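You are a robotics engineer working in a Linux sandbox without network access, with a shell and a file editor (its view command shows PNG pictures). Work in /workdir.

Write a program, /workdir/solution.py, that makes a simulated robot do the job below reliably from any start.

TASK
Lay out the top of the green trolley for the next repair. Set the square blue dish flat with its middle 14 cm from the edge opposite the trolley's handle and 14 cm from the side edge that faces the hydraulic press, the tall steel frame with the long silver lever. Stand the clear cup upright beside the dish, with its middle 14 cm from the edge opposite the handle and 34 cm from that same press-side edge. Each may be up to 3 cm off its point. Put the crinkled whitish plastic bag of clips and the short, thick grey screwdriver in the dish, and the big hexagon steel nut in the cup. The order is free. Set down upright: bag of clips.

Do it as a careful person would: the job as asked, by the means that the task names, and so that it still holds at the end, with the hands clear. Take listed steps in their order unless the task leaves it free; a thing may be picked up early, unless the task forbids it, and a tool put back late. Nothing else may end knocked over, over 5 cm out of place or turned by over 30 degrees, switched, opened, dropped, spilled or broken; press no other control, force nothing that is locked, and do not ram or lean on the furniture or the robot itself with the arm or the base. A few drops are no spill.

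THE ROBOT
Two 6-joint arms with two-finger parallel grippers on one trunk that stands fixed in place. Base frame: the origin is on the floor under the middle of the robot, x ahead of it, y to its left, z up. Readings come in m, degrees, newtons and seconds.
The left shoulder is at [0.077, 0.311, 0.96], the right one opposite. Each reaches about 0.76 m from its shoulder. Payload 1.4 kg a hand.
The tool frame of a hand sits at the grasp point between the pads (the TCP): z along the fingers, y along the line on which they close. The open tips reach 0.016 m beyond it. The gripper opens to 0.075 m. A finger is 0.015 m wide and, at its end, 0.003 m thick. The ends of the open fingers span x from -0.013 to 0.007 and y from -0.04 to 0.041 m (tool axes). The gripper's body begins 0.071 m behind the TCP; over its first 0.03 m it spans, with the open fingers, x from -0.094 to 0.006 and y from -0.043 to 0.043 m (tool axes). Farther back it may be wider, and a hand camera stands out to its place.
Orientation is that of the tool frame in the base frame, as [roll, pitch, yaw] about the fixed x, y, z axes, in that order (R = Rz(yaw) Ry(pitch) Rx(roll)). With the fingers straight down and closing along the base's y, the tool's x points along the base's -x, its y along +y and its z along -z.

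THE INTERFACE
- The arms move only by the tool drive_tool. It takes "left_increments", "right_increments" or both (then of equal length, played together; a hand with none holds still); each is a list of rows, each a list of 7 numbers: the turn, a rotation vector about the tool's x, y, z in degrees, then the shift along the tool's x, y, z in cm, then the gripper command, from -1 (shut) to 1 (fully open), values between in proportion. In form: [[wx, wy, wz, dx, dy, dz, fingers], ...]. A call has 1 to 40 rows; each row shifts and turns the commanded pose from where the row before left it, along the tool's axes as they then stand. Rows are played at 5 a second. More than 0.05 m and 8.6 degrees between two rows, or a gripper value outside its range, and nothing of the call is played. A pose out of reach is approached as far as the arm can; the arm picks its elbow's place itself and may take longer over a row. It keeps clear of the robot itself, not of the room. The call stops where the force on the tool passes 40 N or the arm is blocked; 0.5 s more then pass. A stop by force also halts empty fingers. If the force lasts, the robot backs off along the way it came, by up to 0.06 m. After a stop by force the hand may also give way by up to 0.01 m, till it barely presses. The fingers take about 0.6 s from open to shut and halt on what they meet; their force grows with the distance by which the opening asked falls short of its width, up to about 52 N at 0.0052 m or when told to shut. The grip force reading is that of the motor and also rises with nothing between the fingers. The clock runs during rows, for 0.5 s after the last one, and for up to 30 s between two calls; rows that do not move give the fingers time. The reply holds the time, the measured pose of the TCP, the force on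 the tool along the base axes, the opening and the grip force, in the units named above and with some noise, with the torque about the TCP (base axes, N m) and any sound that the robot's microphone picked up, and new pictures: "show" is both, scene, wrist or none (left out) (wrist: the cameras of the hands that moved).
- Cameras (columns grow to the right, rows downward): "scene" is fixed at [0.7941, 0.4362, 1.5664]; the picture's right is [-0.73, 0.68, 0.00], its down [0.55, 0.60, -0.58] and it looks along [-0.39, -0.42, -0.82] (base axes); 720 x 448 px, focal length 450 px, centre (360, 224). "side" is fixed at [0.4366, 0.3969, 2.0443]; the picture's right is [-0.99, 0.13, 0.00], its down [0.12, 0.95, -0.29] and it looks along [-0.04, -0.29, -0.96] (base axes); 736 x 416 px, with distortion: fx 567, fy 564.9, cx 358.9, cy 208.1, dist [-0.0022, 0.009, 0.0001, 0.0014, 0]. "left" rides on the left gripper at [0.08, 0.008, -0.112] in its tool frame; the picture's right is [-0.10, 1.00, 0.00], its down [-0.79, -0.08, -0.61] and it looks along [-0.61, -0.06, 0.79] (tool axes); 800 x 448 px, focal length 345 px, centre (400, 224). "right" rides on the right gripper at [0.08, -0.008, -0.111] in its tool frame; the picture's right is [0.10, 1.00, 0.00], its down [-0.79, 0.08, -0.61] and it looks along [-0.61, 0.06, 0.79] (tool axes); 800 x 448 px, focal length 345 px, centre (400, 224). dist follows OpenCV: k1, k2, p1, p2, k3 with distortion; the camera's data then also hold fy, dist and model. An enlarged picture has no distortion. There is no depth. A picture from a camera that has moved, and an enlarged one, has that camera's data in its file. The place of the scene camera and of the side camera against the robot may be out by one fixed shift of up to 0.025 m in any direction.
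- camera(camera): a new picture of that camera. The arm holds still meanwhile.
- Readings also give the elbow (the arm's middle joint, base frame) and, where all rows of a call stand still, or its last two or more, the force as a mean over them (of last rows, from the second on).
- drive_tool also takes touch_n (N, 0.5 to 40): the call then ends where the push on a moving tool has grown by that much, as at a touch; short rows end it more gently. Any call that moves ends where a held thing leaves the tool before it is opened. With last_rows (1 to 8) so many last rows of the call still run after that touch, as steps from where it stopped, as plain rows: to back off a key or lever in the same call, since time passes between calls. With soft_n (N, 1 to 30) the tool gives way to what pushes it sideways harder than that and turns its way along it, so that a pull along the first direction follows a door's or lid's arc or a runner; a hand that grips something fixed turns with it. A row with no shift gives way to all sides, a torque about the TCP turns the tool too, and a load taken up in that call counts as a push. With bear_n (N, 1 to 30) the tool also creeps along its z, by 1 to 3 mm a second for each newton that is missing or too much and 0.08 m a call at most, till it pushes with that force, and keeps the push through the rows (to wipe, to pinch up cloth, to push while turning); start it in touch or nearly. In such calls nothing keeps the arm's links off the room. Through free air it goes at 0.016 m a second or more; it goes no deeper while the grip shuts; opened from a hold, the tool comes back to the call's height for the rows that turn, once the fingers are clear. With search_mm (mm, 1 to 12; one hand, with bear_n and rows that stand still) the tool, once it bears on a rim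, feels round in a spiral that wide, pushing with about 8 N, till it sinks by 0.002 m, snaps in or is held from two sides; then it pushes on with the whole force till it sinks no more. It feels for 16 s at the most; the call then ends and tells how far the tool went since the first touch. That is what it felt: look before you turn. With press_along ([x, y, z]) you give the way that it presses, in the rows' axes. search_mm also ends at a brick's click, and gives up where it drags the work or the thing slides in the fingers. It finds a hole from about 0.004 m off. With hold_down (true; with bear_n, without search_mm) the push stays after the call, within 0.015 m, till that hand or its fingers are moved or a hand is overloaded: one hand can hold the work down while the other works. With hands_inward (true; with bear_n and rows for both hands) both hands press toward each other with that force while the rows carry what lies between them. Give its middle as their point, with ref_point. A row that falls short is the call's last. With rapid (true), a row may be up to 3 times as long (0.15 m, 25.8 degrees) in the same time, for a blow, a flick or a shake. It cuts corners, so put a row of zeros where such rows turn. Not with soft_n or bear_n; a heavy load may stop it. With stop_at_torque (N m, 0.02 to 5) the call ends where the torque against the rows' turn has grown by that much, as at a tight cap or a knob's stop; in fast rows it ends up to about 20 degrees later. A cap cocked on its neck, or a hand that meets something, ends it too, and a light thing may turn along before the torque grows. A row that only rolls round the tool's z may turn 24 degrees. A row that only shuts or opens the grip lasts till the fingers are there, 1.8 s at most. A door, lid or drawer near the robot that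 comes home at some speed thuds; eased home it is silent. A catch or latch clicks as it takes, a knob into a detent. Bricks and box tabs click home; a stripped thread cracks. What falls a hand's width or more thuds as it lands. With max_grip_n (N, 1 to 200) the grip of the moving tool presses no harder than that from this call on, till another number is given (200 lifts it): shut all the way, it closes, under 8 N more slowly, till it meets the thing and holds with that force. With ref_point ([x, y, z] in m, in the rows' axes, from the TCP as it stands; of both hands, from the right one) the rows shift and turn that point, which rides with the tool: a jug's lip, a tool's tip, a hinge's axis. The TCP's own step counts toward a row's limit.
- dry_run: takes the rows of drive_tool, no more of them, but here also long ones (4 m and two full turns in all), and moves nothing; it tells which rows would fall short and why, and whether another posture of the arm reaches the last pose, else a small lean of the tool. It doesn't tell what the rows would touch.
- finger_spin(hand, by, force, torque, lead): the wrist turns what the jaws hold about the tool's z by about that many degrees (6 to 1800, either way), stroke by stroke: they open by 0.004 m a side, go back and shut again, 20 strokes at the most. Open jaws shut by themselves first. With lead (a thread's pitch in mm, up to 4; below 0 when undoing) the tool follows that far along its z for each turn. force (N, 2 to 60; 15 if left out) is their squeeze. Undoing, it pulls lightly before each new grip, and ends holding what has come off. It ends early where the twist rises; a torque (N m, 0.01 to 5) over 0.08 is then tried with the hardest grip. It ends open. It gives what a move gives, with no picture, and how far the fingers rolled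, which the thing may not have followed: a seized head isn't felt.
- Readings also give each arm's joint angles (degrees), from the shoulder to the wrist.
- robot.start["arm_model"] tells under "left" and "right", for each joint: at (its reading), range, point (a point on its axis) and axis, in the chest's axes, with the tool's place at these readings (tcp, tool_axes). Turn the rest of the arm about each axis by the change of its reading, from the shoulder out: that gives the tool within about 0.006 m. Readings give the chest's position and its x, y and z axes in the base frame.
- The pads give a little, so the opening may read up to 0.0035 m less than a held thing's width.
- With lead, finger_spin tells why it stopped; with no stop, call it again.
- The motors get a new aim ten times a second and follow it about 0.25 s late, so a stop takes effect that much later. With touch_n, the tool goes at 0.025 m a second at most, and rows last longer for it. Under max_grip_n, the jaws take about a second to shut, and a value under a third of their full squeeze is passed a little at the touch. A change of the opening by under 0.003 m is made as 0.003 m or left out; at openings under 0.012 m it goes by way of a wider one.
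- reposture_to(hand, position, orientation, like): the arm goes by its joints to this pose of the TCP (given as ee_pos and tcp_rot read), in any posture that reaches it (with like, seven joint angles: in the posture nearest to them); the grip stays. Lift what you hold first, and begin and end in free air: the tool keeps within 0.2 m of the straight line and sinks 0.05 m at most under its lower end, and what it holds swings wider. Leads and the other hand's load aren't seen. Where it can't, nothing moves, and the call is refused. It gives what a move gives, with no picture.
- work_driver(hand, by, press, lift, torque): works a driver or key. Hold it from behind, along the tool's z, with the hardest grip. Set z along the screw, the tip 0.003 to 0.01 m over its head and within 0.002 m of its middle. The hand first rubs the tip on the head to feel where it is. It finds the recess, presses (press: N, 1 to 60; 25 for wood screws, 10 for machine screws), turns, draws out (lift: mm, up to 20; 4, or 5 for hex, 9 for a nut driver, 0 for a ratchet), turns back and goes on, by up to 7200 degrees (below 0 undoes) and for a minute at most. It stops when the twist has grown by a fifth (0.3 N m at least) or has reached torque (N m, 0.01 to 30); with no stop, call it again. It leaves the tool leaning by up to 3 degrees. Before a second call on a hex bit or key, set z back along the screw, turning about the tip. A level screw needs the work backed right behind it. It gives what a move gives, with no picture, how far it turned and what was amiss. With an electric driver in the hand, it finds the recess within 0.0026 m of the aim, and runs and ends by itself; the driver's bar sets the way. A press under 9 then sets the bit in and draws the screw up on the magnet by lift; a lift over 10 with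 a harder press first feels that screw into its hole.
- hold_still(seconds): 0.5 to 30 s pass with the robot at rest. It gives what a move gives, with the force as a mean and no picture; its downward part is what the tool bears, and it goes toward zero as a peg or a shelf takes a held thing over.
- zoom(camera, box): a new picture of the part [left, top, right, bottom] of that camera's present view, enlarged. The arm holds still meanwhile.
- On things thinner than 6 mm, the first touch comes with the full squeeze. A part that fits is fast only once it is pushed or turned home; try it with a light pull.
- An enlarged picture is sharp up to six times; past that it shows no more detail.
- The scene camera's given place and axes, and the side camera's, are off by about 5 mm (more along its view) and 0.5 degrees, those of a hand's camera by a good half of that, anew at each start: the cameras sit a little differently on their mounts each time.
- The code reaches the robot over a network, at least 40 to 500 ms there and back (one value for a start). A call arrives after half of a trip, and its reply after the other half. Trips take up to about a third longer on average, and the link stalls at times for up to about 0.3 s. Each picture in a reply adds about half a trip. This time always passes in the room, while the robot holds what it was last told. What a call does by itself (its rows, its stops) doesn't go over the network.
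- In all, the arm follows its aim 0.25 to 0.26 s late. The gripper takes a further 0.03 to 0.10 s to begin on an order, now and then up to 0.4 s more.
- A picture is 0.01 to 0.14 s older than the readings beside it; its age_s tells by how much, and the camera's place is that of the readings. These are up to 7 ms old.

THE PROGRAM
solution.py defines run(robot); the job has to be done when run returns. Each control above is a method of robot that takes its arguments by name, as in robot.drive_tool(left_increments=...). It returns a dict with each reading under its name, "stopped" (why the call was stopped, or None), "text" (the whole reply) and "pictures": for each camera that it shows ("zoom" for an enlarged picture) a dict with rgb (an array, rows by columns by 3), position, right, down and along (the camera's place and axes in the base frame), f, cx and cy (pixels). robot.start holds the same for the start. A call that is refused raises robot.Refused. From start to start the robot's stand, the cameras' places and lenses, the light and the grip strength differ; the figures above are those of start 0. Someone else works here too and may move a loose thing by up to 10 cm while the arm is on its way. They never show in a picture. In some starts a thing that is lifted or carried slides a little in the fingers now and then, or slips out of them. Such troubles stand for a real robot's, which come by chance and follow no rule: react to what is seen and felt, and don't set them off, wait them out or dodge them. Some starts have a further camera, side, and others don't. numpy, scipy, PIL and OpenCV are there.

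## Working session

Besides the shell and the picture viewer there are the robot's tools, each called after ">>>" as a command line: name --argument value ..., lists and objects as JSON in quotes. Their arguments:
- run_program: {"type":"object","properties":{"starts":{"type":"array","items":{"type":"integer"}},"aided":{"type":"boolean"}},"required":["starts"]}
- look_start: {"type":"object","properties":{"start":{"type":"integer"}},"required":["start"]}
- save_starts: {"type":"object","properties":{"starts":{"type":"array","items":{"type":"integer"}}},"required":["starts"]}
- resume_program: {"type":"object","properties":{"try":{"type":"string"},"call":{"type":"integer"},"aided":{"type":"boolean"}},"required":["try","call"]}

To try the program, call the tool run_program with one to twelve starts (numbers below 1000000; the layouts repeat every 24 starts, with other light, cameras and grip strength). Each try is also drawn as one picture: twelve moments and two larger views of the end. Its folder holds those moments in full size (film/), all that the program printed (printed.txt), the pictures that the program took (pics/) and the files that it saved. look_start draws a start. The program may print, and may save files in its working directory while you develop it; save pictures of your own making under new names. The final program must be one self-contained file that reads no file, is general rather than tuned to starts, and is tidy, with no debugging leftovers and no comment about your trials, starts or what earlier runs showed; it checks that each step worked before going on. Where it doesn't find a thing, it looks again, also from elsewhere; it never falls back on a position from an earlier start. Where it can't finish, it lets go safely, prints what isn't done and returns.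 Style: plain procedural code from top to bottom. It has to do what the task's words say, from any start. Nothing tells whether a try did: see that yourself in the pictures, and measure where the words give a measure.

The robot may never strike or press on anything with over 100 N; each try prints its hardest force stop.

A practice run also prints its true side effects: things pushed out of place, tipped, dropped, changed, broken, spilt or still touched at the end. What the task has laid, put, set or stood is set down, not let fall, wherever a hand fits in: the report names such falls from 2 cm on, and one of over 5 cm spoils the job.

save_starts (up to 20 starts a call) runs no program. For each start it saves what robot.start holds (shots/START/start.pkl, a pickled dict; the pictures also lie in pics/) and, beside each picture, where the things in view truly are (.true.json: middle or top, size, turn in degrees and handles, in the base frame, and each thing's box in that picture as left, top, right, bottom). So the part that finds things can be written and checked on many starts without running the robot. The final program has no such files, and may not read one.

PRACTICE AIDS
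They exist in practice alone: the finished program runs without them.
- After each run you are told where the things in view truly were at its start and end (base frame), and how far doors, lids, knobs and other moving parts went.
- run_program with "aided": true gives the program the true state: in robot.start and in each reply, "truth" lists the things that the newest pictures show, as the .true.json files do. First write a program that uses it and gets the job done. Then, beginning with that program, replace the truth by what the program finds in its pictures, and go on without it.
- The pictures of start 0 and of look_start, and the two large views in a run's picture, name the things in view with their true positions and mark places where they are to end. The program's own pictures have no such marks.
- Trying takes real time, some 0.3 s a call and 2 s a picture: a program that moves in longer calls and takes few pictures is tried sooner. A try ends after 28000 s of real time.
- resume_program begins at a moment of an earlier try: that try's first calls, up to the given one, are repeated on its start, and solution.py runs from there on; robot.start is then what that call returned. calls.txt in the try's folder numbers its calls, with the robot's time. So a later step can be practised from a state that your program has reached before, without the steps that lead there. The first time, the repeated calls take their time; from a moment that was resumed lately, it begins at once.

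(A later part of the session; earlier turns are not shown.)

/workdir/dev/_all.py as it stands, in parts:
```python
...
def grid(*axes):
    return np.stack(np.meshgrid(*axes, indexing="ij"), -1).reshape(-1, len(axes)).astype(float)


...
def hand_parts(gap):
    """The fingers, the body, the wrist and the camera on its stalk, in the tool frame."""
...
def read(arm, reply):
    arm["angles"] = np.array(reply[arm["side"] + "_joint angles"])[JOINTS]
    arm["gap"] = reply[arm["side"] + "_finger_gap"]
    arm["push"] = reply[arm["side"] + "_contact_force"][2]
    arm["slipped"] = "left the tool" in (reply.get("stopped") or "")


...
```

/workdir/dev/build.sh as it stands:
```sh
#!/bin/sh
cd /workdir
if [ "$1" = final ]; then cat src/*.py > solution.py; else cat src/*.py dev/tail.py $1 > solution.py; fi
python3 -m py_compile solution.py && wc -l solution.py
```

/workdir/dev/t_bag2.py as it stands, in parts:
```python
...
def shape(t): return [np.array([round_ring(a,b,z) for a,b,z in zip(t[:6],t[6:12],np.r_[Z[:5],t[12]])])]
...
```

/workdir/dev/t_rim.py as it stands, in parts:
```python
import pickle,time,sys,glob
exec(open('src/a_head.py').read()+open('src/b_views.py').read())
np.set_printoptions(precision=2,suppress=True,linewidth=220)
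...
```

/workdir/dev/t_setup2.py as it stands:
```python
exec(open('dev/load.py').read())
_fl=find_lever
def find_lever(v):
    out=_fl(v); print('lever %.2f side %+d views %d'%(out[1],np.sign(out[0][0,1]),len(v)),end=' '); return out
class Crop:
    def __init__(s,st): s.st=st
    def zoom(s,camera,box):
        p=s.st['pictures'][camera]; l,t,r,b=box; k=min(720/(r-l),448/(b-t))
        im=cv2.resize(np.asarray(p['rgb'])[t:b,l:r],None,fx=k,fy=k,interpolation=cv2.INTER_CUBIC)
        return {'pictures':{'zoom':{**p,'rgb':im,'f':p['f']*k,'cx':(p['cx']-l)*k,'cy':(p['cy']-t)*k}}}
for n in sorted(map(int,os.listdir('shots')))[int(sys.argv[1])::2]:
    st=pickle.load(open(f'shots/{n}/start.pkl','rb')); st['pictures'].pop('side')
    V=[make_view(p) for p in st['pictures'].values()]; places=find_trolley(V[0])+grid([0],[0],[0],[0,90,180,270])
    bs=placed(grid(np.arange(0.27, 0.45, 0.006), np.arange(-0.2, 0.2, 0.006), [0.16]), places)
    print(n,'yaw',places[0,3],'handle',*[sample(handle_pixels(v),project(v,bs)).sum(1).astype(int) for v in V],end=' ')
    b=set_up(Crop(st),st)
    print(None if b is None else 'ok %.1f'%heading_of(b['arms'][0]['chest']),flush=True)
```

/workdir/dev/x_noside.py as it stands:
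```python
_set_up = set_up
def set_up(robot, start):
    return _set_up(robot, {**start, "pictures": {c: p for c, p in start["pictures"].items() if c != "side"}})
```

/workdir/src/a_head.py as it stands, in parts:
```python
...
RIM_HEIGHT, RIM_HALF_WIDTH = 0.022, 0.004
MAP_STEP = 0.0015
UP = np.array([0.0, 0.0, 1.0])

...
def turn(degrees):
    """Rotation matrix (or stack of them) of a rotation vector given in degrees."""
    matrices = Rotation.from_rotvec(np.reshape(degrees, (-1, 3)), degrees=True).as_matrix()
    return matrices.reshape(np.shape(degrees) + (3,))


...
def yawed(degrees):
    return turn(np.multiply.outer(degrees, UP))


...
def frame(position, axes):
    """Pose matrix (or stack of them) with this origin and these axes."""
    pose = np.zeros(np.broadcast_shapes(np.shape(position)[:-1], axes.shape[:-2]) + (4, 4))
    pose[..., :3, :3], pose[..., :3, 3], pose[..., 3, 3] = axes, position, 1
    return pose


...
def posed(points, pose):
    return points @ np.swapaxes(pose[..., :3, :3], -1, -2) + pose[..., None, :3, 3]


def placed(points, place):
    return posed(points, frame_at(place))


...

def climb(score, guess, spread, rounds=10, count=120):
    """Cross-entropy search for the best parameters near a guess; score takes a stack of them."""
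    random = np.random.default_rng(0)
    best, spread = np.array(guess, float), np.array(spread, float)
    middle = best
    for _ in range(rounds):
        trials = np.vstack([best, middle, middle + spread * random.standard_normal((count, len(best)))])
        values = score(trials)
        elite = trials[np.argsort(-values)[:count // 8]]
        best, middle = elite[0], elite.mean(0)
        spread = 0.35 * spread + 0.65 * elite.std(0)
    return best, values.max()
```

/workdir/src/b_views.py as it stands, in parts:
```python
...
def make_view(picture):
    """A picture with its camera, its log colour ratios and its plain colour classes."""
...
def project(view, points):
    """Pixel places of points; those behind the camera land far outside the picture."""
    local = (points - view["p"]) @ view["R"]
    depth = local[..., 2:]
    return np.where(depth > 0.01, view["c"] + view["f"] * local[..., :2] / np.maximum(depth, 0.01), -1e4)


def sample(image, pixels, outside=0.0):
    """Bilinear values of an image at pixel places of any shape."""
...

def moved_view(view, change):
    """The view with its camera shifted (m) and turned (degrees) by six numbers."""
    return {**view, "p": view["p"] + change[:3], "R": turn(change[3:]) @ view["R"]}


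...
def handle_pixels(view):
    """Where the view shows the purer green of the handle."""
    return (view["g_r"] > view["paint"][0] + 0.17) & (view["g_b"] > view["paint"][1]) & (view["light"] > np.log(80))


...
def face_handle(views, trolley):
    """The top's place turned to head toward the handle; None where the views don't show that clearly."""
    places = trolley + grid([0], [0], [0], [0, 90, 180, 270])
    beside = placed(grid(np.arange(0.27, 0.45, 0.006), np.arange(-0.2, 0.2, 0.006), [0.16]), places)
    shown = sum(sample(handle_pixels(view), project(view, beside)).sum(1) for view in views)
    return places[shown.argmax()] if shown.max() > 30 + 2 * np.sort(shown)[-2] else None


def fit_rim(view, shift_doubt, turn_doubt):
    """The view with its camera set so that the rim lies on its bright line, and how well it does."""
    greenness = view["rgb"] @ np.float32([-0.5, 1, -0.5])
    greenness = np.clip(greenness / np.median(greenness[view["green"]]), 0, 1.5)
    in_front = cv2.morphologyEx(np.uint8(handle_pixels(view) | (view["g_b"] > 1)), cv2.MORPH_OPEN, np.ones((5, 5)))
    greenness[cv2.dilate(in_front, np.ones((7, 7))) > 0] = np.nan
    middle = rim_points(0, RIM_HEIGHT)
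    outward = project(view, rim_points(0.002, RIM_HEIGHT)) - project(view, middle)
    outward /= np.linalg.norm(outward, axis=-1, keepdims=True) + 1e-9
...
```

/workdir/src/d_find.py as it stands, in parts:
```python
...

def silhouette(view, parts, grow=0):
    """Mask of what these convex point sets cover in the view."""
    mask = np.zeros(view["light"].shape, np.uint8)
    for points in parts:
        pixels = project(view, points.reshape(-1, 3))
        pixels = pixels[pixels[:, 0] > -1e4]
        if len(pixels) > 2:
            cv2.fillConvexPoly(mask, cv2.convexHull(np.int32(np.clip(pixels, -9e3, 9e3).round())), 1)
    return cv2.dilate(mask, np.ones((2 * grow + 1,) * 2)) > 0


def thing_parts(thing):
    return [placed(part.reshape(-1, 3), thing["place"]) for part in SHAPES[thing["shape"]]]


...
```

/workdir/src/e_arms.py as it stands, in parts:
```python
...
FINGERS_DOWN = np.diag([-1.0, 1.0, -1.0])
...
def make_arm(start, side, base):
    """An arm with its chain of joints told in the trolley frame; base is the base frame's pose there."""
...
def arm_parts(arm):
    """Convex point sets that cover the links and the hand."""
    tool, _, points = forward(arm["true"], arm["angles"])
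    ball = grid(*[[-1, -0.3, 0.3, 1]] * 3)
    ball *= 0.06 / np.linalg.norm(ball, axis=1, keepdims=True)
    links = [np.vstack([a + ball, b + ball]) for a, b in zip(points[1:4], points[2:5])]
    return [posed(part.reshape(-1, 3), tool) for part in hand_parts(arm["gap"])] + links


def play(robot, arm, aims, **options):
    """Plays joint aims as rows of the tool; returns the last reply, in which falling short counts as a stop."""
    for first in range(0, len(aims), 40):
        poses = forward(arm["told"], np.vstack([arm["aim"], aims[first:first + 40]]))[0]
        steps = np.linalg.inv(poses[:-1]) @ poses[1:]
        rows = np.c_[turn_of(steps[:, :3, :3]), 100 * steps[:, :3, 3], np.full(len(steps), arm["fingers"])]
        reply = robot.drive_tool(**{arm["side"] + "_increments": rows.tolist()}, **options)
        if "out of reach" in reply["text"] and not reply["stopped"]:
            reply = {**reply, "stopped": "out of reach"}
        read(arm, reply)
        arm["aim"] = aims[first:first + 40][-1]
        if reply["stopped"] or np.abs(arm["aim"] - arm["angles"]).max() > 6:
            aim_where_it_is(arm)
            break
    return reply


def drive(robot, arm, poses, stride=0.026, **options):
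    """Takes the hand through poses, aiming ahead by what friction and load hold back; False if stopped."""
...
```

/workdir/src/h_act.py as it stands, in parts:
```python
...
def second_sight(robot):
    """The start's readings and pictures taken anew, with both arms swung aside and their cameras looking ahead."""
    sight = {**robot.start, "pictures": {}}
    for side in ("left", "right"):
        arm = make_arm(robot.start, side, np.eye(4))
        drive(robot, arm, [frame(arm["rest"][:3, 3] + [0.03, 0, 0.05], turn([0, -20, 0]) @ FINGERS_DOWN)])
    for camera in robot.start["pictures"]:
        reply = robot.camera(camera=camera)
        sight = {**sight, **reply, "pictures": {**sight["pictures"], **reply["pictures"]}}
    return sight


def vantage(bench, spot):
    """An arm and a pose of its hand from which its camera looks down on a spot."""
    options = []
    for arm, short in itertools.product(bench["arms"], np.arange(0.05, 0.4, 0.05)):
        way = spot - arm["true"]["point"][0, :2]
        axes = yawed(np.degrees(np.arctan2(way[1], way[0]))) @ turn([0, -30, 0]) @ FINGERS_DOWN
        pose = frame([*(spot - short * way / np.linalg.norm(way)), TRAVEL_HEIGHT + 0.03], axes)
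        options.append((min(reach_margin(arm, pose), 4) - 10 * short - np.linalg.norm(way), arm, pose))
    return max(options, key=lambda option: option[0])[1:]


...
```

```bash
cd /workdir && cat > dev/t_handle.py <<'EOF'
exec(open('dev/load.py').read())
rows=[]
for n in (3,0,30):
    st=pickle.load(open(f'shots/{n}/start.pkl','rb')); ims=[]
    for c in ('scene','right'):
        v=make_view(st['pictures'][c]); r=np.asarray(st['pictures'][c]['rgb']).copy(); h=handle_pixels(v); r[h]=(255,0,255)
        print(n,c,np.round(v['paint'],2),h.sum(),[np.percentile(v[k][h],[10,50,90]).round(2) if h.any() else None for k in('g_r','g_b','light')])
        im=np.zeros((448,800,3),np.uint8); im[:r.shape[0],:r.shape[1]]=r; ims.append(im)
    rows.append(np.hstack(ims))
cv2.imwrite('dev/m1.png',cv2.resize(np.vstack(rows)[...,::-1],None,fx=0.8,fy=0.8,interpolation=cv2.INTER_AREA))
EOF
python3 dev/t_handle.py
```

```text
3 scene [0.15 0.46 4.85] 2439 [array([0.4 , 0.55, 0.62]), array([0.53, 0.67, 0.76]), array([4.76, 5.09, 5.3 ])]
3 right [0.16 0.42 5.02] 101 [array([0.38, 0.4 , 0.5 ]), array([0.43, 0.48, 0.58]), array([5.1 , 5.33, 5.41])]
0 scene [0.15 0.38 4.91] 6416 [array([0.39, 0.5 , 0.62]), array([0.43, 0.56, 0.69]), array([4.67, 5.1 , 5.28])]
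0 right [0.2  0.34 5.08] 1544 [array([0.52, 0.63, 0.69]), array([0.45, 0.55, 0.61]), array([4.85, 5.06, 5.16])]
30 scene [0.1  0.41 4.89] 3090 [array([0.41, 0.51, 0.63]), array([0.52, 0.62, 0.69]), array([4.77, 5.03, 5.22])]
30 right [0.12 0.39 4.99] 628 [array([0.37, 0.51, 0.61]), array([0.44, 0.58, 0.67]), array([4.79, 5.08, 5.2 ])]
```

View /workdir/dev/m1.png

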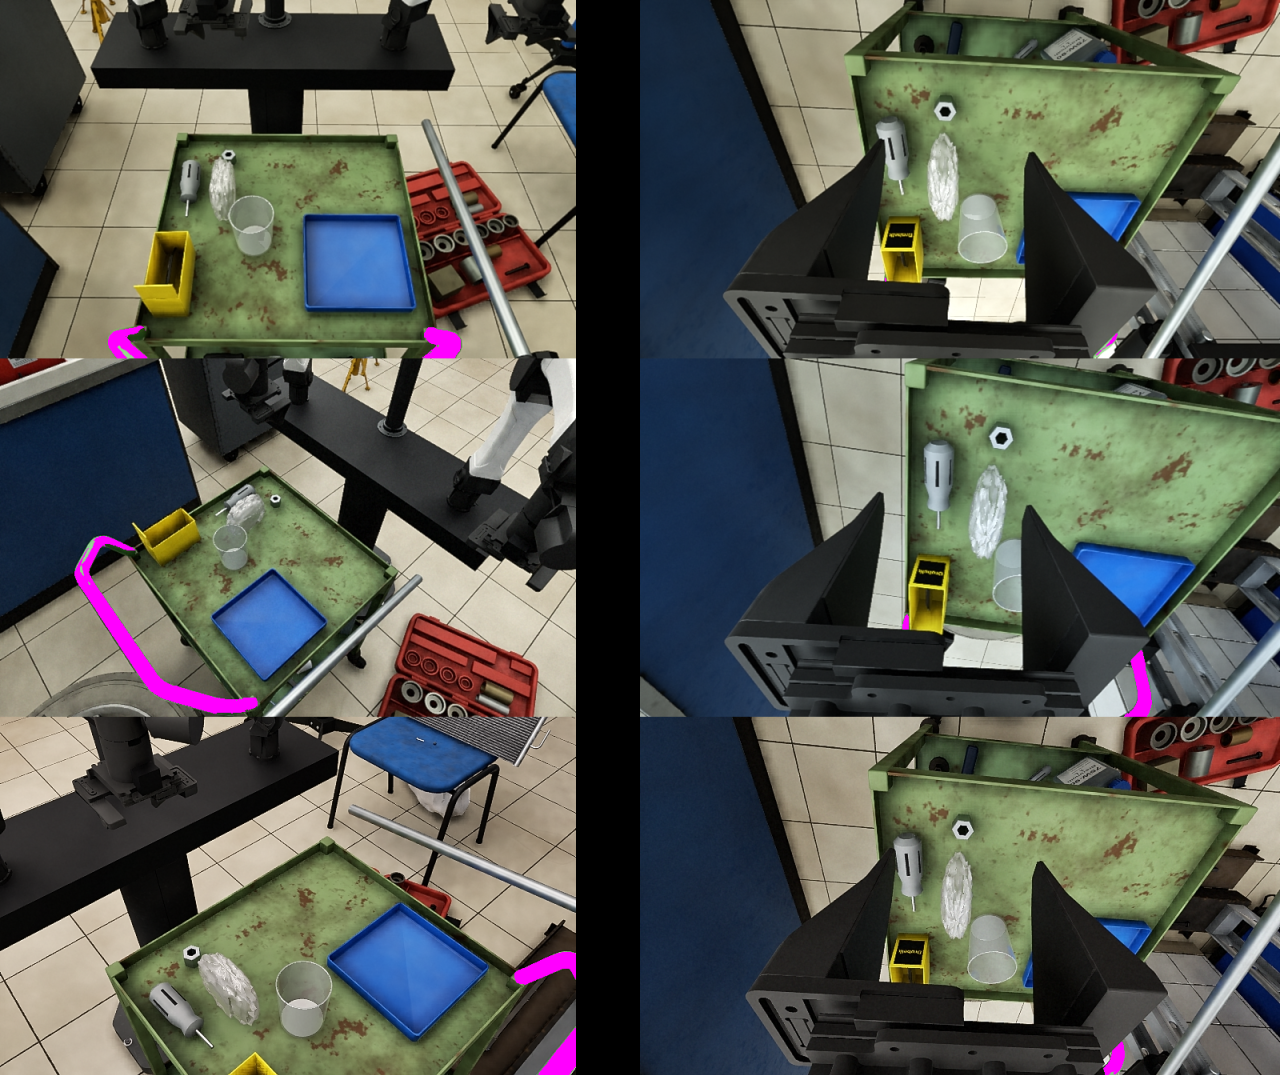

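```bash
cd /workdir && cat > dev/t_handle2.py <<'EOF'
exec(open('dev/load.py').read())
P=grid(np.arange(0.18,0.48,0.01),np.arange(0,0.34,0.01),np.arange(0,0.26,0.01)); hit=np.zeros(len(P)); seen=np.zeros(len(P))
for n in range(40):
    st=pickle.load(open(f'shots/{n}/start.pkl','rb'))
    tj=[t for c in('scene','side','left','right') for t in (lambda j:j if isinstance(j,list) else j.get('things',j))(json.load(open(f'shots/{n}/pics/000_{c}.true.json'))) if 'trolley top' in t['name']]
    if not tj: continue
    c0=np.array(tj[0]['top'])
    for c in('scene','side'):
        v=make_view(st['pictures'][c]); h=cv2.dilate(np.uint8(handle_pixels(v)),np.ones((5,5)))
        for s in(-1,1):
            u=project(v,P*[1,s,1]+c0); hit+=sample(h,u); seen+=sample(np.ones_like(h),u)
r=hit/np.maximum(seen,20)
for y in np.arange(0,0.25,0.04):
    m=np.abs(P[:,1]-y)<0.001; k=r[m].argmax(); print('y',P[m][k],r[m][k].round(2))
for z in np.arange(0.02,0.2,0.02):
    m=(np.abs(P[:,2]-z)<0.001)&(P[:,1]>0.22); k=r[m].argmax(); print('z',P[m][k],r[m][k].round(2))
EOF
python3 dev/t_handle2.py
```

```text
y [0.34 0.   0.18] 0.92
y [0.34 0.04 0.18] 0.94
y [0.34 0.08 0.18] 0.93
y [0.34 0.12 0.18] 0.92
y [0.33 0.16 0.18] 0.92
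y [0.31 0.2  0.16] 0.85
y [0.28 0.24 0.14] 0.85
z [0.24 0.25 0.02] 0.48
z [0.24 0.25 0.04] 0.6
z [0.24 0.25 0.06] 0.72
z [0.25 0.25 0.08] 0.75
z [0.25 0.25 0.1 ] 0.77
z [0.26 0.25 0.12] 0.8
z [0.28 0.24 0.14] 0.85
z [0.28 0.23 0.16] 0.79
z [0.28 0.23 0.18] 0.52
```

```bash
cd /workdir && python3 - <<'EOF'
p='src/d_find.py'; s=open(p).read()
a=s.index('def silhouette'); b=s.index('def thing_parts'); sil=s[a:b]; open(p,'w').write(s[:a]+s[b:])

p='src/a_head.py'; s=open(p).read()
s=s.replace('''MAP_STEP = 0.0015
''','''HANDLE_BENDS = np.array([[0.24, 0.255, 0.03], [0.265, 0.25, 0.125], [0.335, 0.17, 0.18]])   # of its left half
MAP_STEP = 0.0015
''')
s=s.replace('''def climb(''','''def tube(bends, radius):
    """Convex point sets that cover a line of straight pieces."""
    ball = grid(*[[-1, -0.3, 0.3, 1]] * 3)
    ball *= radius / np.linalg.norm(ball, axis=1, keepdims=True)
    return [np.vstack([a + ball, b + ball]) for a, b in zip(bends[:-1], bends[1:])]


def climb(''')
open(p,'w').write(s)

p='src/b_views.py'; s=open(p).read()
s=s.replace('def moved_view(',sil+'def moved_view(')
a=s.index('    beside = placed(grid(np.arange(0.27'); b=s.index('def fit_rim')
s=s[:a]+'''    handles = placed(np.vstack([HANDLE_BENDS, HANDLE_BENDS[::-1] * [1, -1, 1]]), places)
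    shown = sum(np.array([(handle_pixels(view) & silhouette(view, tube(bends, 0.06))).sum() for bends in handles])
                for view in views)
    return places[shown.argmax()] if shown.max() > 100 + 1.3 * np.sort(shown)[-2] else None


'''+s[b:]
open(p,'w').write(s)

p='src/e_arms.py'; s=open(p).read()
old=s[s.index('    ball = grid(*[[-1, -0.3'):s.index('def play(')]
s=s.replace(old,'''    return [posed(part.reshape(-1, 3), tool) for part in hand_parts(arm["gap"])] + tube(points[1:5], 0.06)


''')
open(p,'w').write(s)

p='src/h_act.py'; s=open(p).read()
old='''    for side in ("left", "right"):
        arm = make_arm(robot.start, side, np.eye(4))
        drive(robot, arm, [frame(arm["rest"][:3, 3] + [0.03, 0, 0.05], turn([0, -20, 0]) @ FINGERS_DOWN)])
'''
new='''    for side, inward in (("left", -20), ("right", 20)):
        arm = make_arm(robot.start, side, np.eye(4))
        axes = yawed(inward) @ turn([0, -30, 0]) @ FINGERS_DOWN
        drive(robot, arm, [frame(arm["rest"][:3, 3] + [0.04, 0, 0.06], axes)])
'''
assert old in s; s=s.replace(old,new)
open(p,'w').write(s)

p='dev/t_setup2.py'; s=open(p).read()
a=s.index('    bs=placed'); b=s.index('    b=set_up')
s=s[:a]+"""    H=placed(np.vstack([HANDLE_BENDS, HANDLE_BENDS[::-1] * [1, -1, 1]]), places)
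    print(n,'yaw',places[0,3],'handle',*[np.array([(handle_pixels(v)&silhouette(v,tube(h,0.06))).sum() for h in H]) for v in V],end=' ')
"""+s[b:]
open(p,'w').write(s)
EOF
(OMP_NUM_THREADS=1 timeout 560 python3 dev/t_setup2.py 0 > /tmp/r0.txt 2>&1 &  OMP_NUM_THREADS=1 timeout 560 python3 dev/t_setup2.py 1 > /tmp/r1.txt 2>&1; wait); sort -n /tmp/r0.txt /tmp/r1.txt | sed 's/  */ /g; s/views 3 //'
```

```text
0 yaw -90.0 handle [ 513 6416 737 0] [ 122 1544 1015 0] [ 384 1045 658 0] lever 1.53 side +1 ok 0.1
1 yaw -90.0 handle [1333 5012 1077 0] [165 179 0 0] [575 452 0 0] lever 1.21 side +1 ok -0.4
2 yaw -90.0 handle [ 755 2323 1538 0] [106 458 222 0] [755 755 0 0] lever 1.78 side +1 ok -0.6
3 yaw 87.0 handle [1359 0 1080 2439] [ 92 0 9 101] [ 759 0 578 1748] lever 1.83 side +1 ok -0.0
4 yaw -90.0 handle [1117 2676 1108 0] [29 29 0 0] [257 257 0 0] lever 1.52 side +1 ok 0.1
5 yaw -90.0 handle [1111 4205 1732 0] [113 546 405 0] [ 371 1989 519 0] lever 2.00 side +1 ok -0.2
6 yaw -87.0 handle [ 602 5611 558 0] [ 31 1465 794 0] [ 957 1984 541 0] lever 1.23 side +1 ok 0.3
7 yaw 0.0 handle [5676 962 0 469] [468 412 0 0] [616 141 0 104] lever 1.10 side +1 ok -0.1
8 yaw -3.0 handle [5262 5175 0 0] [791 581 0 134] [2594 0 0 777] lever 1.22 side +1 ok 0.2
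9 yaw 87.0 handle [1438 0 573 5989] [ 767 0 185 1346] [ 699 0 393 2613] lever 2.13 side +1 ok 0.1
10 yaw -90.0 handle [ 754 5627 258 0] [ 0 823 476 0] [578 633 56 0] lever 1.63 side +1 ok 0.7
11 yaw -3.0 handle [3448 1501 0 0] [89 35 0 54] [987 4 0 642] lever 1.39 side +1 ok -0.3
12 yaw 0.0 handle [5860 1356 0 580] [464 290 0 23] [923 1 1 627] lever 1.37 side +1 ok -0.3
13 yaw -90.0 handle [1025 5706 600 0] [ 22 552 373 1] [639 639 0 1] lever 1.54 side +1 ok -0.4
14 yaw 87.0 handle [1232 0 1875 5839] [451 0 0 451] [ 79 0 395 474] lever 1.18 side +1 ok -0.0
15 yaw -90.0 handle [1473 1806 252 0] [ 0 382 342 0] [419 0 0 0] None
16 yaw -87.0 handle [ 4540 13701 1182 0] [ 0 857 0 0] [457 956 165 0] lever 1.77 side +1 ok -0.2
17 yaw 0.0 handle [3940 2269 0 727] [687 194 0 166] [3005 10 5 786] lever 1.69 side +1 ok -0.2
18 yaw 0.0 handle [5764 1253 0 568] [229 80 0 146] [2227 0 0 811] lever 1.51 side +1 ok -0.7
19 yaw 0.0 handle [11997 2133 0 2912] [808 60 0 9] [1024 69 3 778] lever 1.59 side +1 ok -0.1
20 yaw -90.0 handle [ 450 6335 853 0] [182 199 18 1] [ 467 1320 261 0] lever 1.62 side +1 ok -0.2
21 yaw 87.0 handle [1792 0 618 6537] [ 0 0 239 239] [ 0 0 652 832] lever 1.40 side +1 ok -0.1
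22 yaw -84.0 handle [ 310 3214 597 0] [194 194 0 0] [62 17 0 0] lever 0.67 side +1 ok 0.0
23 yaw -90.0 handle [1473 6861 1283 0] [ 26 1076 785 0] [ 886 2236 6 2] lever 1.94 side +1 ok -0.4
24 yaw -3.0 handle [6033 2203 0 752] [300 531 0 41] [897 523 150 1] lever 0.24 side +1 ok 0.4
25 yaw 0.0 handle [4029 1934 2 1065] [77 0 0 66] [1433 3 18 874] lever 1.42 side +1 ok -0.1
26 yaw 0.0 handle [4645 3167 0 0] [318 250 0 52] [881 0 0 721] lever 1.09 side +1 ok 0.1
27 yaw 0.0 handle [5555 922 0 822] [1463 947 38 120] [1292 420 3 200] lever 1.05 side +1 ok -0.2
28 yaw 84.0 handle [1634 0 644 4537] [ 4 11 29 29] [209 99 0 419] lever 0.57 side +1 ok 0.2
29 yaw 0.0 handle [3024 2116 0 0] [1275 901 0 98] [1504 394 0 218] lever 1.18 side +1 ok -0.3
30 yaw -3.0 handle [3090 1672 0 0] [398 628 0 0] [1466 429 0 641] lever 1.59 side +1 ok -0.1
31 yaw -90.0 handle [ 2720 10783 1940 0] [ 0 751 164 0] [ 0 904 422 0] lever 1.80 side +1 ok -0.3
32 yaw -90.0 handle [2298 2407 76 0] [ 93 973 399 0] [ 953 2066 0 0] lever 1.38 side +1 ok 0.4
33 yaw 0.0 handle [3612 2015 0 0] [10 0 0 10] [3020 776 0 587] lever 2.03 side +1 ok -0.5
34 yaw 0.0 handle [2317 1197 0 0] [729 719 0 0] [711 121 0 574] lever 0.99 side +1 ok 0.3
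35 yaw -3.0 handle [2349 1388 0 0] [135 0 0 135] [880 0 0 754] lever 1.16 side +1 ok -0.1
36 yaw 0.0 handle [5711 4581 0 0] [190 35 0 5] [639 0 0 633] lever 1.13 side +1 ok -0.4
37 yaw -90.0 handle [ 0 4781 2004 0] [ 0 694 296 0] [436 436 0 0] lever 1.29 side +1 ok -0.2
38 yaw -90.0 handle [3175 8605 1305 0] [ 1 400 117 0] [339 487 85 0] lever 1.61 side +1 ok 0.1
39 yaw -3.0 handle [1234 1234 0 0] [476 327 0 147] [612 0 0 597] lever 1.55 side +1 ok 0.2
104 yaw 3.0 handle [9461 662 0 3045] [978 287 0 126] [2156 0 0 872] lever 1.46 side +1 ok -0.2
206 yaw 84.0 handle [1501 0 322 5577] [422 0 0 513] [ 0 0 75 564] lever 1.24 side +1 ok -0.1
```

```bash
cd /workdir && sh dev/build.sh "dev/x_noside.py"
```

```text
1488 solution.py
```

>>> run_program --starts '[15,206]' --aided true

```text
start 15: the program ran to its end; ended at 164 s after 83 calls; force stops 0; side effects: none; picture: runs/026_start15/film.png
truly, at the start (base frame, m): weight tray middle [0.6, 0.12, 0.737], turned 0.0 degrees; tool trolley top tray top [0.515, -0.015, 0.725], turned 0.0 degrees; bag of clips middle [0.449, -0.151, 0.778], turned 90.0 degrees; weight tray top [0.6, 0.12, 0.728], turned 0.0 degrees; mixing cup middle [0.55, -0.08, 0.775], turned 0.0 degrees; nut middle [0.34, -0.15, 0.738], turned 0.0 degrees; stubby screwdriver middle [0.432, -0.228, 0.743], turned 4.0 degrees; hydraulic press pump lever middle [0.656, 0.302, 0.87], turned to -0.0 degrees (shut 0.0, open 20.0); open carton middle [0.645, -0.225, 0.792], turned 2.0 degrees; worn brake pad middle [0.645, -0.229, 0.751], turned 2.0 degrees
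truly, at the end (base frame, m): weight tray middle [0.6, 0.12, 0.737], turned 0.0 degrees; tool trolley top tray top [0.515, -0.015, 0.725], turned 0.0 degrees; bag of clips middle [0.449, -0.151, 0.778], turned 90.0 degrees; weight tray top [0.6, 0.12, 0.728], turned 0.0 degrees; mixing cup middle [0.55, -0.08, 0.775], turned 0.0 degrees; nut middle [0.34, -0.15, 0.738], turned 0.0 degrees; stubby screwdriver middle [0.432, -0.228, 0.743], turned 4.0 degrees; hydraulic press pump lever middle [0.656, 0.302, 0.87], turned to -0.0 degrees (shut 0.0, open 20.0)
truly, parts that move: hydraulic press pump lever turns from 0 (shut) to 20 (open) degrees: -0 at the start, -0 to 1 on the way, -0 at the end; hydraulic press release knob turns from 0 (shut) to 90 (open) degrees: 0 at the start, 0 to 0 on the way, 0 at the end
Not done: the dish isn't in its place.
Not done: the bag isn't in its place.
Not done: the screwdriver isn't in its place.
Not done: the cup isn't in its place.
Not done: the nut isn't in its place.
calls 84 real 230

start 206: the program ran to its end; ended at 334 s after 169 calls; force stops 0; side effects: none; picture: runs/026_start206/film.png
truly, at the start (base frame, m): weight tray middle [0.65, 0.12, 0.737], turned 0.0 degrees; tool trolley top tray top [0.565, -0.015, 0.725], turned 0.0 degrees; bag of clips middle [0.499, -0.151, 0.778], turned 90.0 degrees; weight tray top [0.65, 0.12, 0.728], turned 0.0 degrees; mixing cup middle [0.6, -0.08, 0.775], turned 0.0 degrees; nut middle [0.39, -0.15, 0.738], turned 0.0 degrees; stubby screwdriver middle [0.482, -0.228, 0.743], turned 4.0 degrees
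truly, at the end (base frame, m): weight tray middle [0.465, 0.112, 0.737], turned 0.0 degrees; tool trolley top tray top [0.565, -0.015, 0.725], turned 0.0 degrees; bag of clips middle [0.465, 0.163, 0.782], turned 87.0 degrees; weight tray top [0.465, 0.112, 0.728], turned 0.0 degrees; mixing cup middle [0.454, -0.091, 0.775], turned 2.0 degrees; nut middle [0.442, -0.099, 0.742], turned 47.0 degrees; stubby screwdriver middle [0.459, 0.069, 0.747], turned 0.0 degrees
truly, parts that move: hydraulic press pump lever turns from 0 (shut) to 20 (open) degrees: -0 at the start, -0 to -0 on the way, -0 at the end; hydraulic press release knob turns from 0 (shut) to 90 (open) degrees: 0 at the start, 0 to 0 on the way, 0 at the end
calls 170 real 500
```

```bash
cd /workdir && cut -c1-230 runs/026_start15/trace.txt | head -90; echo; grep -E "hand view|locate" runs/026_start206/trace.txt | cut -c1-200 | head -14
```

```text
[1] drive l t4 [0.29  0.38  1.075] [-20. -30.  -0.] err [-0.2  0.6  1.4] [ 0.3 -0.4  0.2] F [1.6, 1.3, 3.1] gap 0.0749 
[2] drive r t7 [ 0.29  -0.38   1.075] [ 20. -30.   0.] err [ 0.7 -0.7 -2.2] [ 0.2  0.7 -0.2] F [-0.4, 2.2, -5.3] gap 0.0749 
[3]   !! camera None ['taken']
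[4]   !! camera None ['taken']
[5]   !! camera None ['taken']
[6]   !! camera None ['taken']
[7]   hand view l True [11.6 21.4  1.5] [ 0.8 -0.2  1.8] 0
[7]   hand view r True [2.6 5.1 3.5] [0.4 0.  0.1] 0
[8] drive l t16 [-0.283  0.377  0.29 ] [0. 0. 0.] err [ -7.9 -45.3  44.4] [ -4.9 -31.2 -20.5] F [0.2, 2.2, 0.0] gap 0.0749 
[9] drive r t18 [-0.28  -0.383  0.29 ] [0. 0. 0.] err [  90.1 -213.2   31.3] [  4.3 -30.1  19.2] F [-2.8, 6.5, -3.4] gap 0.0749 STOPPED
[10]   hand view l False [0. 0. 0.] [0. 0. 0.] 0
[11]   hand view r False [0. 0. 0.] [0. 0. 0.] 0
[12] locate 1 dis[-1,0]73 car[0,0]42 cup[0,0]129 nut[1,1]119 bag[1,2]49 scr[-2,0]75 
[12] PLAN dish [0.084 0.135 0.    0.074] left pick [-0.013  0.137  0.024] [-90. -10.] put [-0.202  0.127  0.024] [-90. -10.] via [-0.108  0.132  0.042]
[13] drive l t28 [-0.013  0.137  0.19 ] [-90. -10.   0.] err [-5.   0.1 -6.2] [-0.   0.9  0.7] F [-7.8, 3.2, -2.2] gap 0.0749 
[14]   hand view l True [ -56.  -174.1  -50. ] [13.   1.5 -5.8] 0
[15] locate 2 dis[-1,0]0/73 car[0,0]0/43 cup[0,0]0/129 nut?[1,1]119 bag[2,2]-3/44 scr[-3,-1]-5/74 
[16] drive l t33 [-0.013  0.137  0.06 ] [-90. -10.   0.] err [-7.4  2.  -8.3] [0.4 0.9 0.5] F [-1.4, 0.0, 1.2] gap 0.0302 
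[17]   hand view l False [0. 0. 0.] [0. 0. 0.] 0
[18] locate 1 dis[-1,1]69 car[0,0]42 cup[0,0]128 nut[-1,2]89 bag[1,2]50 scr[-2,0]75 
[19] drive l t35 [-0.013  0.138  0.052] [-89. -10.  -1.] err [-3.6  0.8 -3.7] [-0.   0.3  0.1] F [-4.8, -0.9, 0.2] gap 0.0302 
[20] drive l t36 [-0.013  0.138  0.052] [-89. -10.  -1.] err [-4.   1.2 -4.2] [-0.   0.6  0. ] F [-6.0, -0.5, 0.8] gap 0.0302 
[21] drive l t37 [-0.013  0.138  0.052] [-89. -10.  -2.] err [-4.2  0.2 -3.8] [ 0.1  0.6 -0.1] F [-5.2, 0.0, 0.2] gap 0.0302 
[22] drive l t38 [-0.013  0.138  0.052] [-90. -10.   0.] err [-2.8  0.2 -3.6] [-0.1  0.6 -0. ] F [8.9, -0.1, 0.6] gap 0.0302 
[23] drive l t40 [-0.013  0.138  0.028] [-90. -10.   0.] err [ 0.1 -7.4  7.1] [-0.9 -0.5 -1.1] F [-3.2, -1.8, 3.4] gap 0.0302 
[24]   hand view l False [0. 0. 0.] [0. 0. 0.] 0
[25] drive l t43 [-0.013  0.138  0.024] [-91. -11.   1.] err [ 0.4 -9.6  4.5] [-0.6 -0.4 -0.8] F [-1.6, -2.7, 6.2] gap 0.0302 
[26] drive l t44 [-0.013  0.138  0.024] [-90. -10.   0.] err [ 0.3 -8.3  2.8] [-1.3 -0.5 -1.4] F [-5.6, -3.1, 4.7] gap 0.0302 
[27] drive l t45 [-0.013  0.138  0.024] [-92. -11.   1.] err [ 0.2 -9.6  0.8] [-1.  -0.1 -0.7] F [0.3, -4.6, 4.5] gap 0.0302 
[28] drive l t46 [-0.013  0.138  0.024] [-90. -10.   0.] err [ 0.4 -8.9  2.6] [-1.8 -0.4 -1.2] F [-4.9, -3.2, 3.6] gap 0.0302 
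[29] drive l t48 [-0.012  0.129  0.062] [-92. -12.   0.] err [ -6.2   6.7 -10.4] [0.3 1.4 1.1] F [-0.1, -1.2, -0.9] gap 0.0302 
[30] drive l t51 [-0.012  0.129  0.2  ] [-92. -12.   0.] err [-4.7  3.2 -8.8] [0.2 0.8 0.1] F [-3.0, -0.4, -2.7] gap 0.0302 
[31] drive l t56 [-0.283  0.377  0.29 ] [0. 0. 0.] err [-3.9 -0.9 -2.3] [-0.3  0.4 -0. ] F [3.7, 1.6, -0.6] gap 0.0746 
[32] drive r t60 [-0.28  -0.383  0.29 ] [0. 0. 0.] err [-2.3 -2.  -1.7] [0.1 0.2 0.4] F [-1.0, -1.2, -0.8] gap 0.0749 
[33]   hand view l False [0. 0. 0.] [0. 0. 0.] 0
[34]   hand view r False [0. 0. 0.] [0. 0. 0.] 0
[35] locate 1 dis[-1,0]74 car[0,0]42 cup[0,0]128 nut[-1,2]84 bag[1,2]50 scr[-1,0]77 
[35] PLAN dish [0.084 0.135 0.    0.028] left pick [-0.013  0.109  0.023] [-90. -30.] put [-0.202  0.1    0.023] [-90. -30.] via [-0.108  0.104  0.041]
[36] drive l t70 [-0.013  0.109  0.19 ] [-90. -30.  -0.] err [-4.2  1.8 -7.4] [0.1 0.9 0.4] F [-8.6, -3.5, -1.8] gap 0.0746 
[37]   hand view l False [0. 0. 0.] [0. 0. 0.] 0
[38] locate 1 dis[-1,1]74 car[0,0]43 cup[0,0]128 nut[-1,2]89 bag[1,2]50 scr[-1,0]77 
[39] drive l t74 [-0.013  0.11   0.06 ] [-90. -30.   0.] err [-5.4  2.6 -6.5] [0.1 0.6 0.4] F [3.2, 0.8, 0.6] gap 0.03 
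[40]   hand view l False [0. 0. 0.] [0. 0. 0.] 0
[41] locate 1 dis[-1,1]69 car[0,0]42 cup[0,0]128 nut[-1,2]89 bag[1,2]50 scr[-2,0]76 
[42] drive l t77 [-0.019  0.112  0.087] [-89. -30.  -1.] err [-4.1  1.7 -7. ] [0.2 0.8 0. ] F [-0.1, -0.5, -1.6] gap 0.03 
[43] drive l t79 [-0.019  0.112  0.2  ] [-89. -30.  -1.] err [-3.7 -0.3 -8.8] [0.1 0.9 0.1] F [-0.2, -0.4, -2.5] gap 0.03 
[44] drive l t86 [-0.283  0.377  0.29 ] [0. 0. 0.] err [-4.4  0.5 -4.8] [-0.   1.3  0.4] F [-2.3, -1.1, -2.6] gap 0.0746 
[45]   hand view l False [0. 0. 0.] [0. 0. 0.] 0
[46]   hand view r False [0. 0. 0.] [0. 0. 0.] 0
[47] locate 1 dis[-1,0]73 car[0,0]42 cup[0,0]128 nut[-1,2]84 bag[1,2]50 scr[-1,0]77 
[47] PLAN dish [0.084 0.135 0.    0.054] left pick [-0.013  0.137  0.024] [-90. -10.] put [-0.202  0.127  0.024] [-90. -10.] via [-0.108  0.132  0.042]
[48] drive l t96 [-0.013  0.137  0.19 ] [-90. -10.   0.] err [-4.8  3.2 -6.1] [0.4 0.8 0.6] F [-6.0, -0.5, -2.7] gap 0.0746 
[49]   hand view l False [0. 0. 0.] [0. 0. 0.] 0
[50] locate 1 dis[-1,1]73 car[0,0]42 cup[0,0]128 nut[-1,2]89 bag[1,2]50 scr[-1,0]77 
[51] drive l t100 [-0.013  0.137  0.06 ] [-90. -10.   0.] err [-6.6  2.1 -6.8] [0.3 1.1 0.3] F [1.4, 0.0, 0.8] gap 0.03 
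[52]   hand view l False [0. 0. 0.] [0. 0. 0.] 0
[53] locate 1 dis[-1,1]69 car[0,0]42 cup[0,0]128 nut[-1,2]89 bag[1,2]50 scr[-2,0]76 
[54] drive l t103 [-0.02   0.138  0.088] [-90. -10.  -1.] err [-2.3  1.1 -4.2] [ 0.1  0.3 -0.2] F [0.8, 0.7, -1.9] gap 0.03 
[55] drive l t105 [-0.02   0.138  0.2  ] [-90. -10.  -1.] err [-5.7  1.5 -6.9] [0.2 1.1 0.2] F [-0.6, 0.7, -1.8] gap 0.03 
[56] drive l t110 [-0.283  0.377  0.29 ] [0. 0. 0.] err [-5.4 -0.2 -0.9] [-0.1  0.6  0.1] F [-1.4, -0.7, -2.6] gap 0.0746 
[57]   hand view l False [0. 0. 0.] [0. 0. 0.] 0
[58]   hand view r False [0. 0. 0.] [0. 0. 0.] 0
[59] locate 1 dis[-1,0]73 car[0,0]42 cup[0,0]128 nut[-1,2]89 bag[1,2]50 scr[-2,0]76 
[59] PLAN dish [0.084 0.135 0.    0.095] left pick [-0.013  0.109  0.023] [-90. -30.] put [-0.202  0.1    0.023] [-90. -30.] via [-0.108  0.104  0.041]
[60] drive l t121 [-0.013  0.109  0.19 ] [-90. -30.   0.] err [-5.   4.8 -7. ] [0.5 0.8 0.8] F [-5.1, -1.5, -0.5] gap 0.0746 
[61]   hand view l False [0. 0. 0.] [0. 0. 0.] 0
[62] locate 1 dis[-1,0]74 car[0,0]43 cup[0,0]128 nut[-1,2]89 bag[1,2]50 scr[-2,0]77 
[63] drive l t125 [-0.013  0.109  0.06 ] [-90. -30.  -0.] err [-6.7  1.4 -6.5] [ 0.7  0.9 -0. ] F [-1.4, 1.0, 0.1] gap 0.03 
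[64]   hand view l False [0. 0. 0.] [0. 0. 0.] 0
[65] locate 1 dis[-1,1]70 car[0,0]42 cup[0,0]128 nut[-1,2]84 bag[1,2]50 scr[-1,0]77 
[66] drive l t128 [-0.02   0.111  0.089] [-90. -29.  -1.] err [-3.3  1.3 -4.7] [0.  0.6 0.1] F [-0.8, 1.0, -1.8] gap 0.03 
[67] drive l t130 [-0.02   0.111  0.2  ] [-90. -29.  -1.] err [-4.1  1.7 -5.2] [ 0.2  0.6 -0.1] F [2.0, 0.4, -1.5] gap 0.03 
[68] drive l t136 [-0.283  0.377  0.29 ] [0. 0. 0.] err [-5.7  1.8 -5. ] [0.  1.6 0.1] F [1.3, -1.0, 0.0] gap 0.0749 
[69]   hand view l False [0. 0. 0.] [0. 0. 0.] 0
[70]   hand view r False [0. 0. 0.] [0. 0. 0.] 0
[71] locate 1 dis[-1,0]73 car[0,0]42 cup[0,0]128 nut[-1,2]84 bag[1,2]50 scr[-2,0]77 
[71] PLAN dish [0.084 0.135 0.    0.082] left pick [-0.013  0.137  0.024] [-90. -10.] put [-0.202  0.127  0.024] [-90. -10.] via [-0.108  0.132  0.042]
[72] drive l t146 [-0.013  0.137  0.19 ] [-90. -10.   0.] err [-5.9  1.9 -7.8] [0.3 1.1 0.5] F [-5.3, 0.4, -1.1] gap 0.0749 
[73]   hand view l False [0. 0. 0.] [0. 0. 0.] 0
[74] locate 1 dis[-1,1]73 car[0,0]42 cup[0,0]128 nut[-1,2]89 bag[1,2]50 scr[-2,0]77 
[75] drive l t150 [-0.013  0.137  0.06 ] [-90. -10.   0.] err [-6.   3.3 -5. ] [-0.   0.6  0.3] F [-1.2, -0.2, 1.6] gap 0.0298 
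[76]   hand view l False [0. 0. 0.] [0. 0. 0.] 0
[77] locate 1 dis[-1,1]69 car[0,0]42 cup[0,0]128 nut[-1,2]89 bag[1,2]50 scr[-1,0]77 
[78] drive l t153 [-0.019  0.14   0.09 ] [-90. -10.  -1.] err [-5.3  1.9 -6.9] [ 0.1  0.9 -0. ] F [-1.3, -0.7, -2.2] gap 0.0298 
[79] drive l t156 [-0.019  0.14   0.2  ] [-90. -10.  -1.] err [-2.8 -0.3 -2. ] [ 0.   0.2 -0. ] F [-2.2, -0.7, -1.9] gap 0.0298 
[80] drive l t161 [-0.283  0.377  0.29 ] [0. 0. 0.] err [-4.8 -0.8 -0.5] [-0.1  0.5  0.1] F [2.1, 0.4, 0.0] gap 0.0749 
[81]   hand view l False [0. 0. 0.] [0. 0. 0.] 0
[82]   hand view r True [  -2.2 -210.2  137.3] [-3.3  2.2  1.3] 0
[83] locate 2 dis[-1,0]0/74 car[0,0]1/42 cup[0,0]0/128 nut[0,3]4/88 bag[0,2]0/49 scr[-1,0]-1/76 
[83] PLAN dish None

[1]   hand view l True [-21.6 -12.    1.4] [-0.4 -0.5  0.4] 0
[1]   hand view r True [ 5.2 -6.3  1.5] [-1.6  2.4  0.8] 0
[4]   hand view l True [-0.2  0.   2.2] [ 0.2 -0.2  0.1] 0
[5]   hand view r True [ 1.6  7.  -0.4] [ 0.9 -0.3  0.1] 1
[6] locate 3 dis[1,1]12/25/41 car[0.132,-0.209]18/21/32 cup[-1,1]73/0/119 nut[1,3]64/121/122 bag[-1,3]40/17/31 scr[1,-1]1/43/18 
[8]   hand view l True [ -5.2 -12.9 -11.8] [ 1.7 -0.5  0.1] 1
[9] locate 2 dis[-1,0]41/39 car[1,10]3/47 cup[0,2]75/93 nut?[1,3]64/121/122 bag?[-1,3]40/17/31 scr?[1,-1]1/43/18 
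[11]   hand view l True [-1.5 -0.8  0.7] [-0.2 -0.  -0.2] 2
[12] locate 2 dis[-1,0]34/30 car[0,0]11/36 cup[-1,1]2/52 nut?[1,3]64/121/122 bag?[-1,3]40/17/31 scr?[1,-1]1/43/18 
[16]   hand view l True [1.  1.6 0.4] [ 0.1 -0.1  0.1] 3
[23]   hand view l True [-0.2 -1.7  0.9] [0.6 0.  0.2] 3
[24] locate 2 car[-1,10]7/43 cup[-1,1]11/119 nut[0,2]0/124 bag[0,1]14/29 scr?[1,-1]1/43/18 
[34]   hand view l True [0.4 3.9 5.6] [-0.1 -0.8 -0.5] 3
[35]   hand view r True [-0.  -0.3 -2.3] [ 0.2 -0.2  0. ] 2
```

View /workdir/runs/026_start15/film.png

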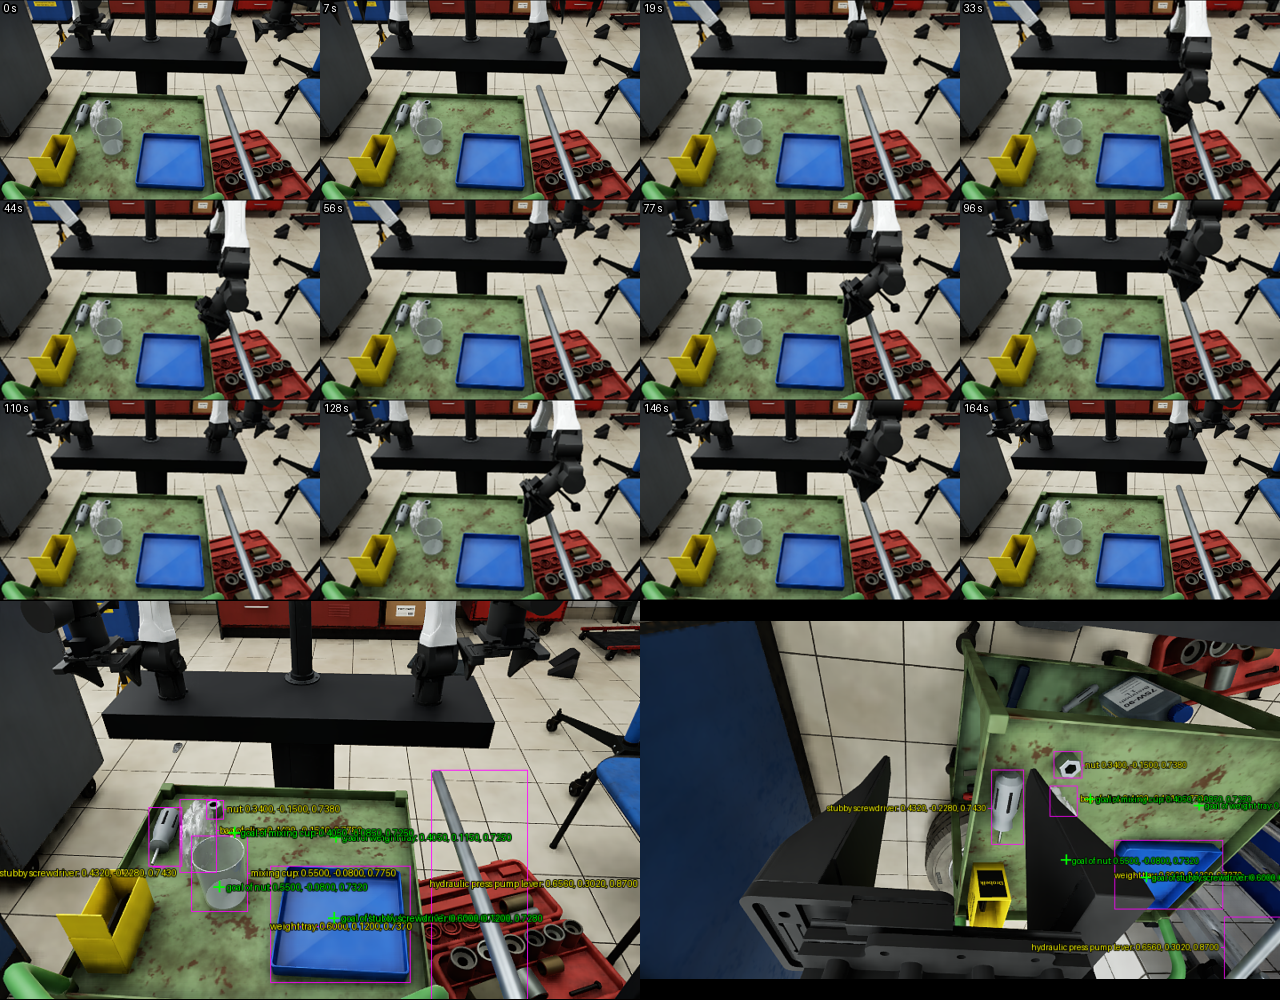

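```bash
cd /workdir && python3 - <<'EOF'
import pickle
L=pickle.load(open('runs/026_start15/log.pkl','rb'))
for i in (2,3,6): print(i,L[i][0],sorted(L[i][2]))
EOF
```

```text
2 drive_tool ['chest axes', 'chest position', 'clock', 'left_contact_force', 'left_ee_pos', 'left_elbow', 'left_finger_gap', 'left_grip_force', 'left_joint angles', 'left_tcp_rot', 'left_wrist_torque', 'pictures', "right joints allow a turn about the tool's z of", 'right_contact_force', 'right_ee_pos', 'right_elbow', 'right_finger_gap', 'right_grip_force', 'right_joint angles', 'right_tcp_rot', 'right_wrist_torque', 'stopped', 'text', 'truth']
3 camera ['pictures', 'stopped', 'taken', 'text', 'truth']
6 camera ['pictures', 'stopped', 'taken', 'text', 'truth']
```

```bash
cd /workdir && python3 - <<'EOF'
p='src/h_act.py'; s=open(p).read()
a=s.index('    sight = {**robot.start, "pictures": {}}'); b=s.index('def vantage')
s=s[:a]+'''    for side, inward in (("left", -20), ("right", 20)):
        arm = make_arm(robot.start, side, np.eye(4))
        axes = yawed(inward) @ turn([0, -30, 0]) @ FINGERS_DOWN
        drive(robot, arm, [frame(arm["rest"][:3, 3] + [0.04, 0, 0.06], axes)])
    readings = robot.hold_still(seconds=0.5)
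    pictures = {camera: robot.camera(camera=camera)["pictures"][camera] for camera in robot.start["pictures"]}
    return {**robot.start, **readings, "pictures": pictures}


'''+s[b:]
open(p,'w').write(s)
EOF
sh dev/build.sh "dev/x_noside.py"
```

```text
1486 solution.py
```

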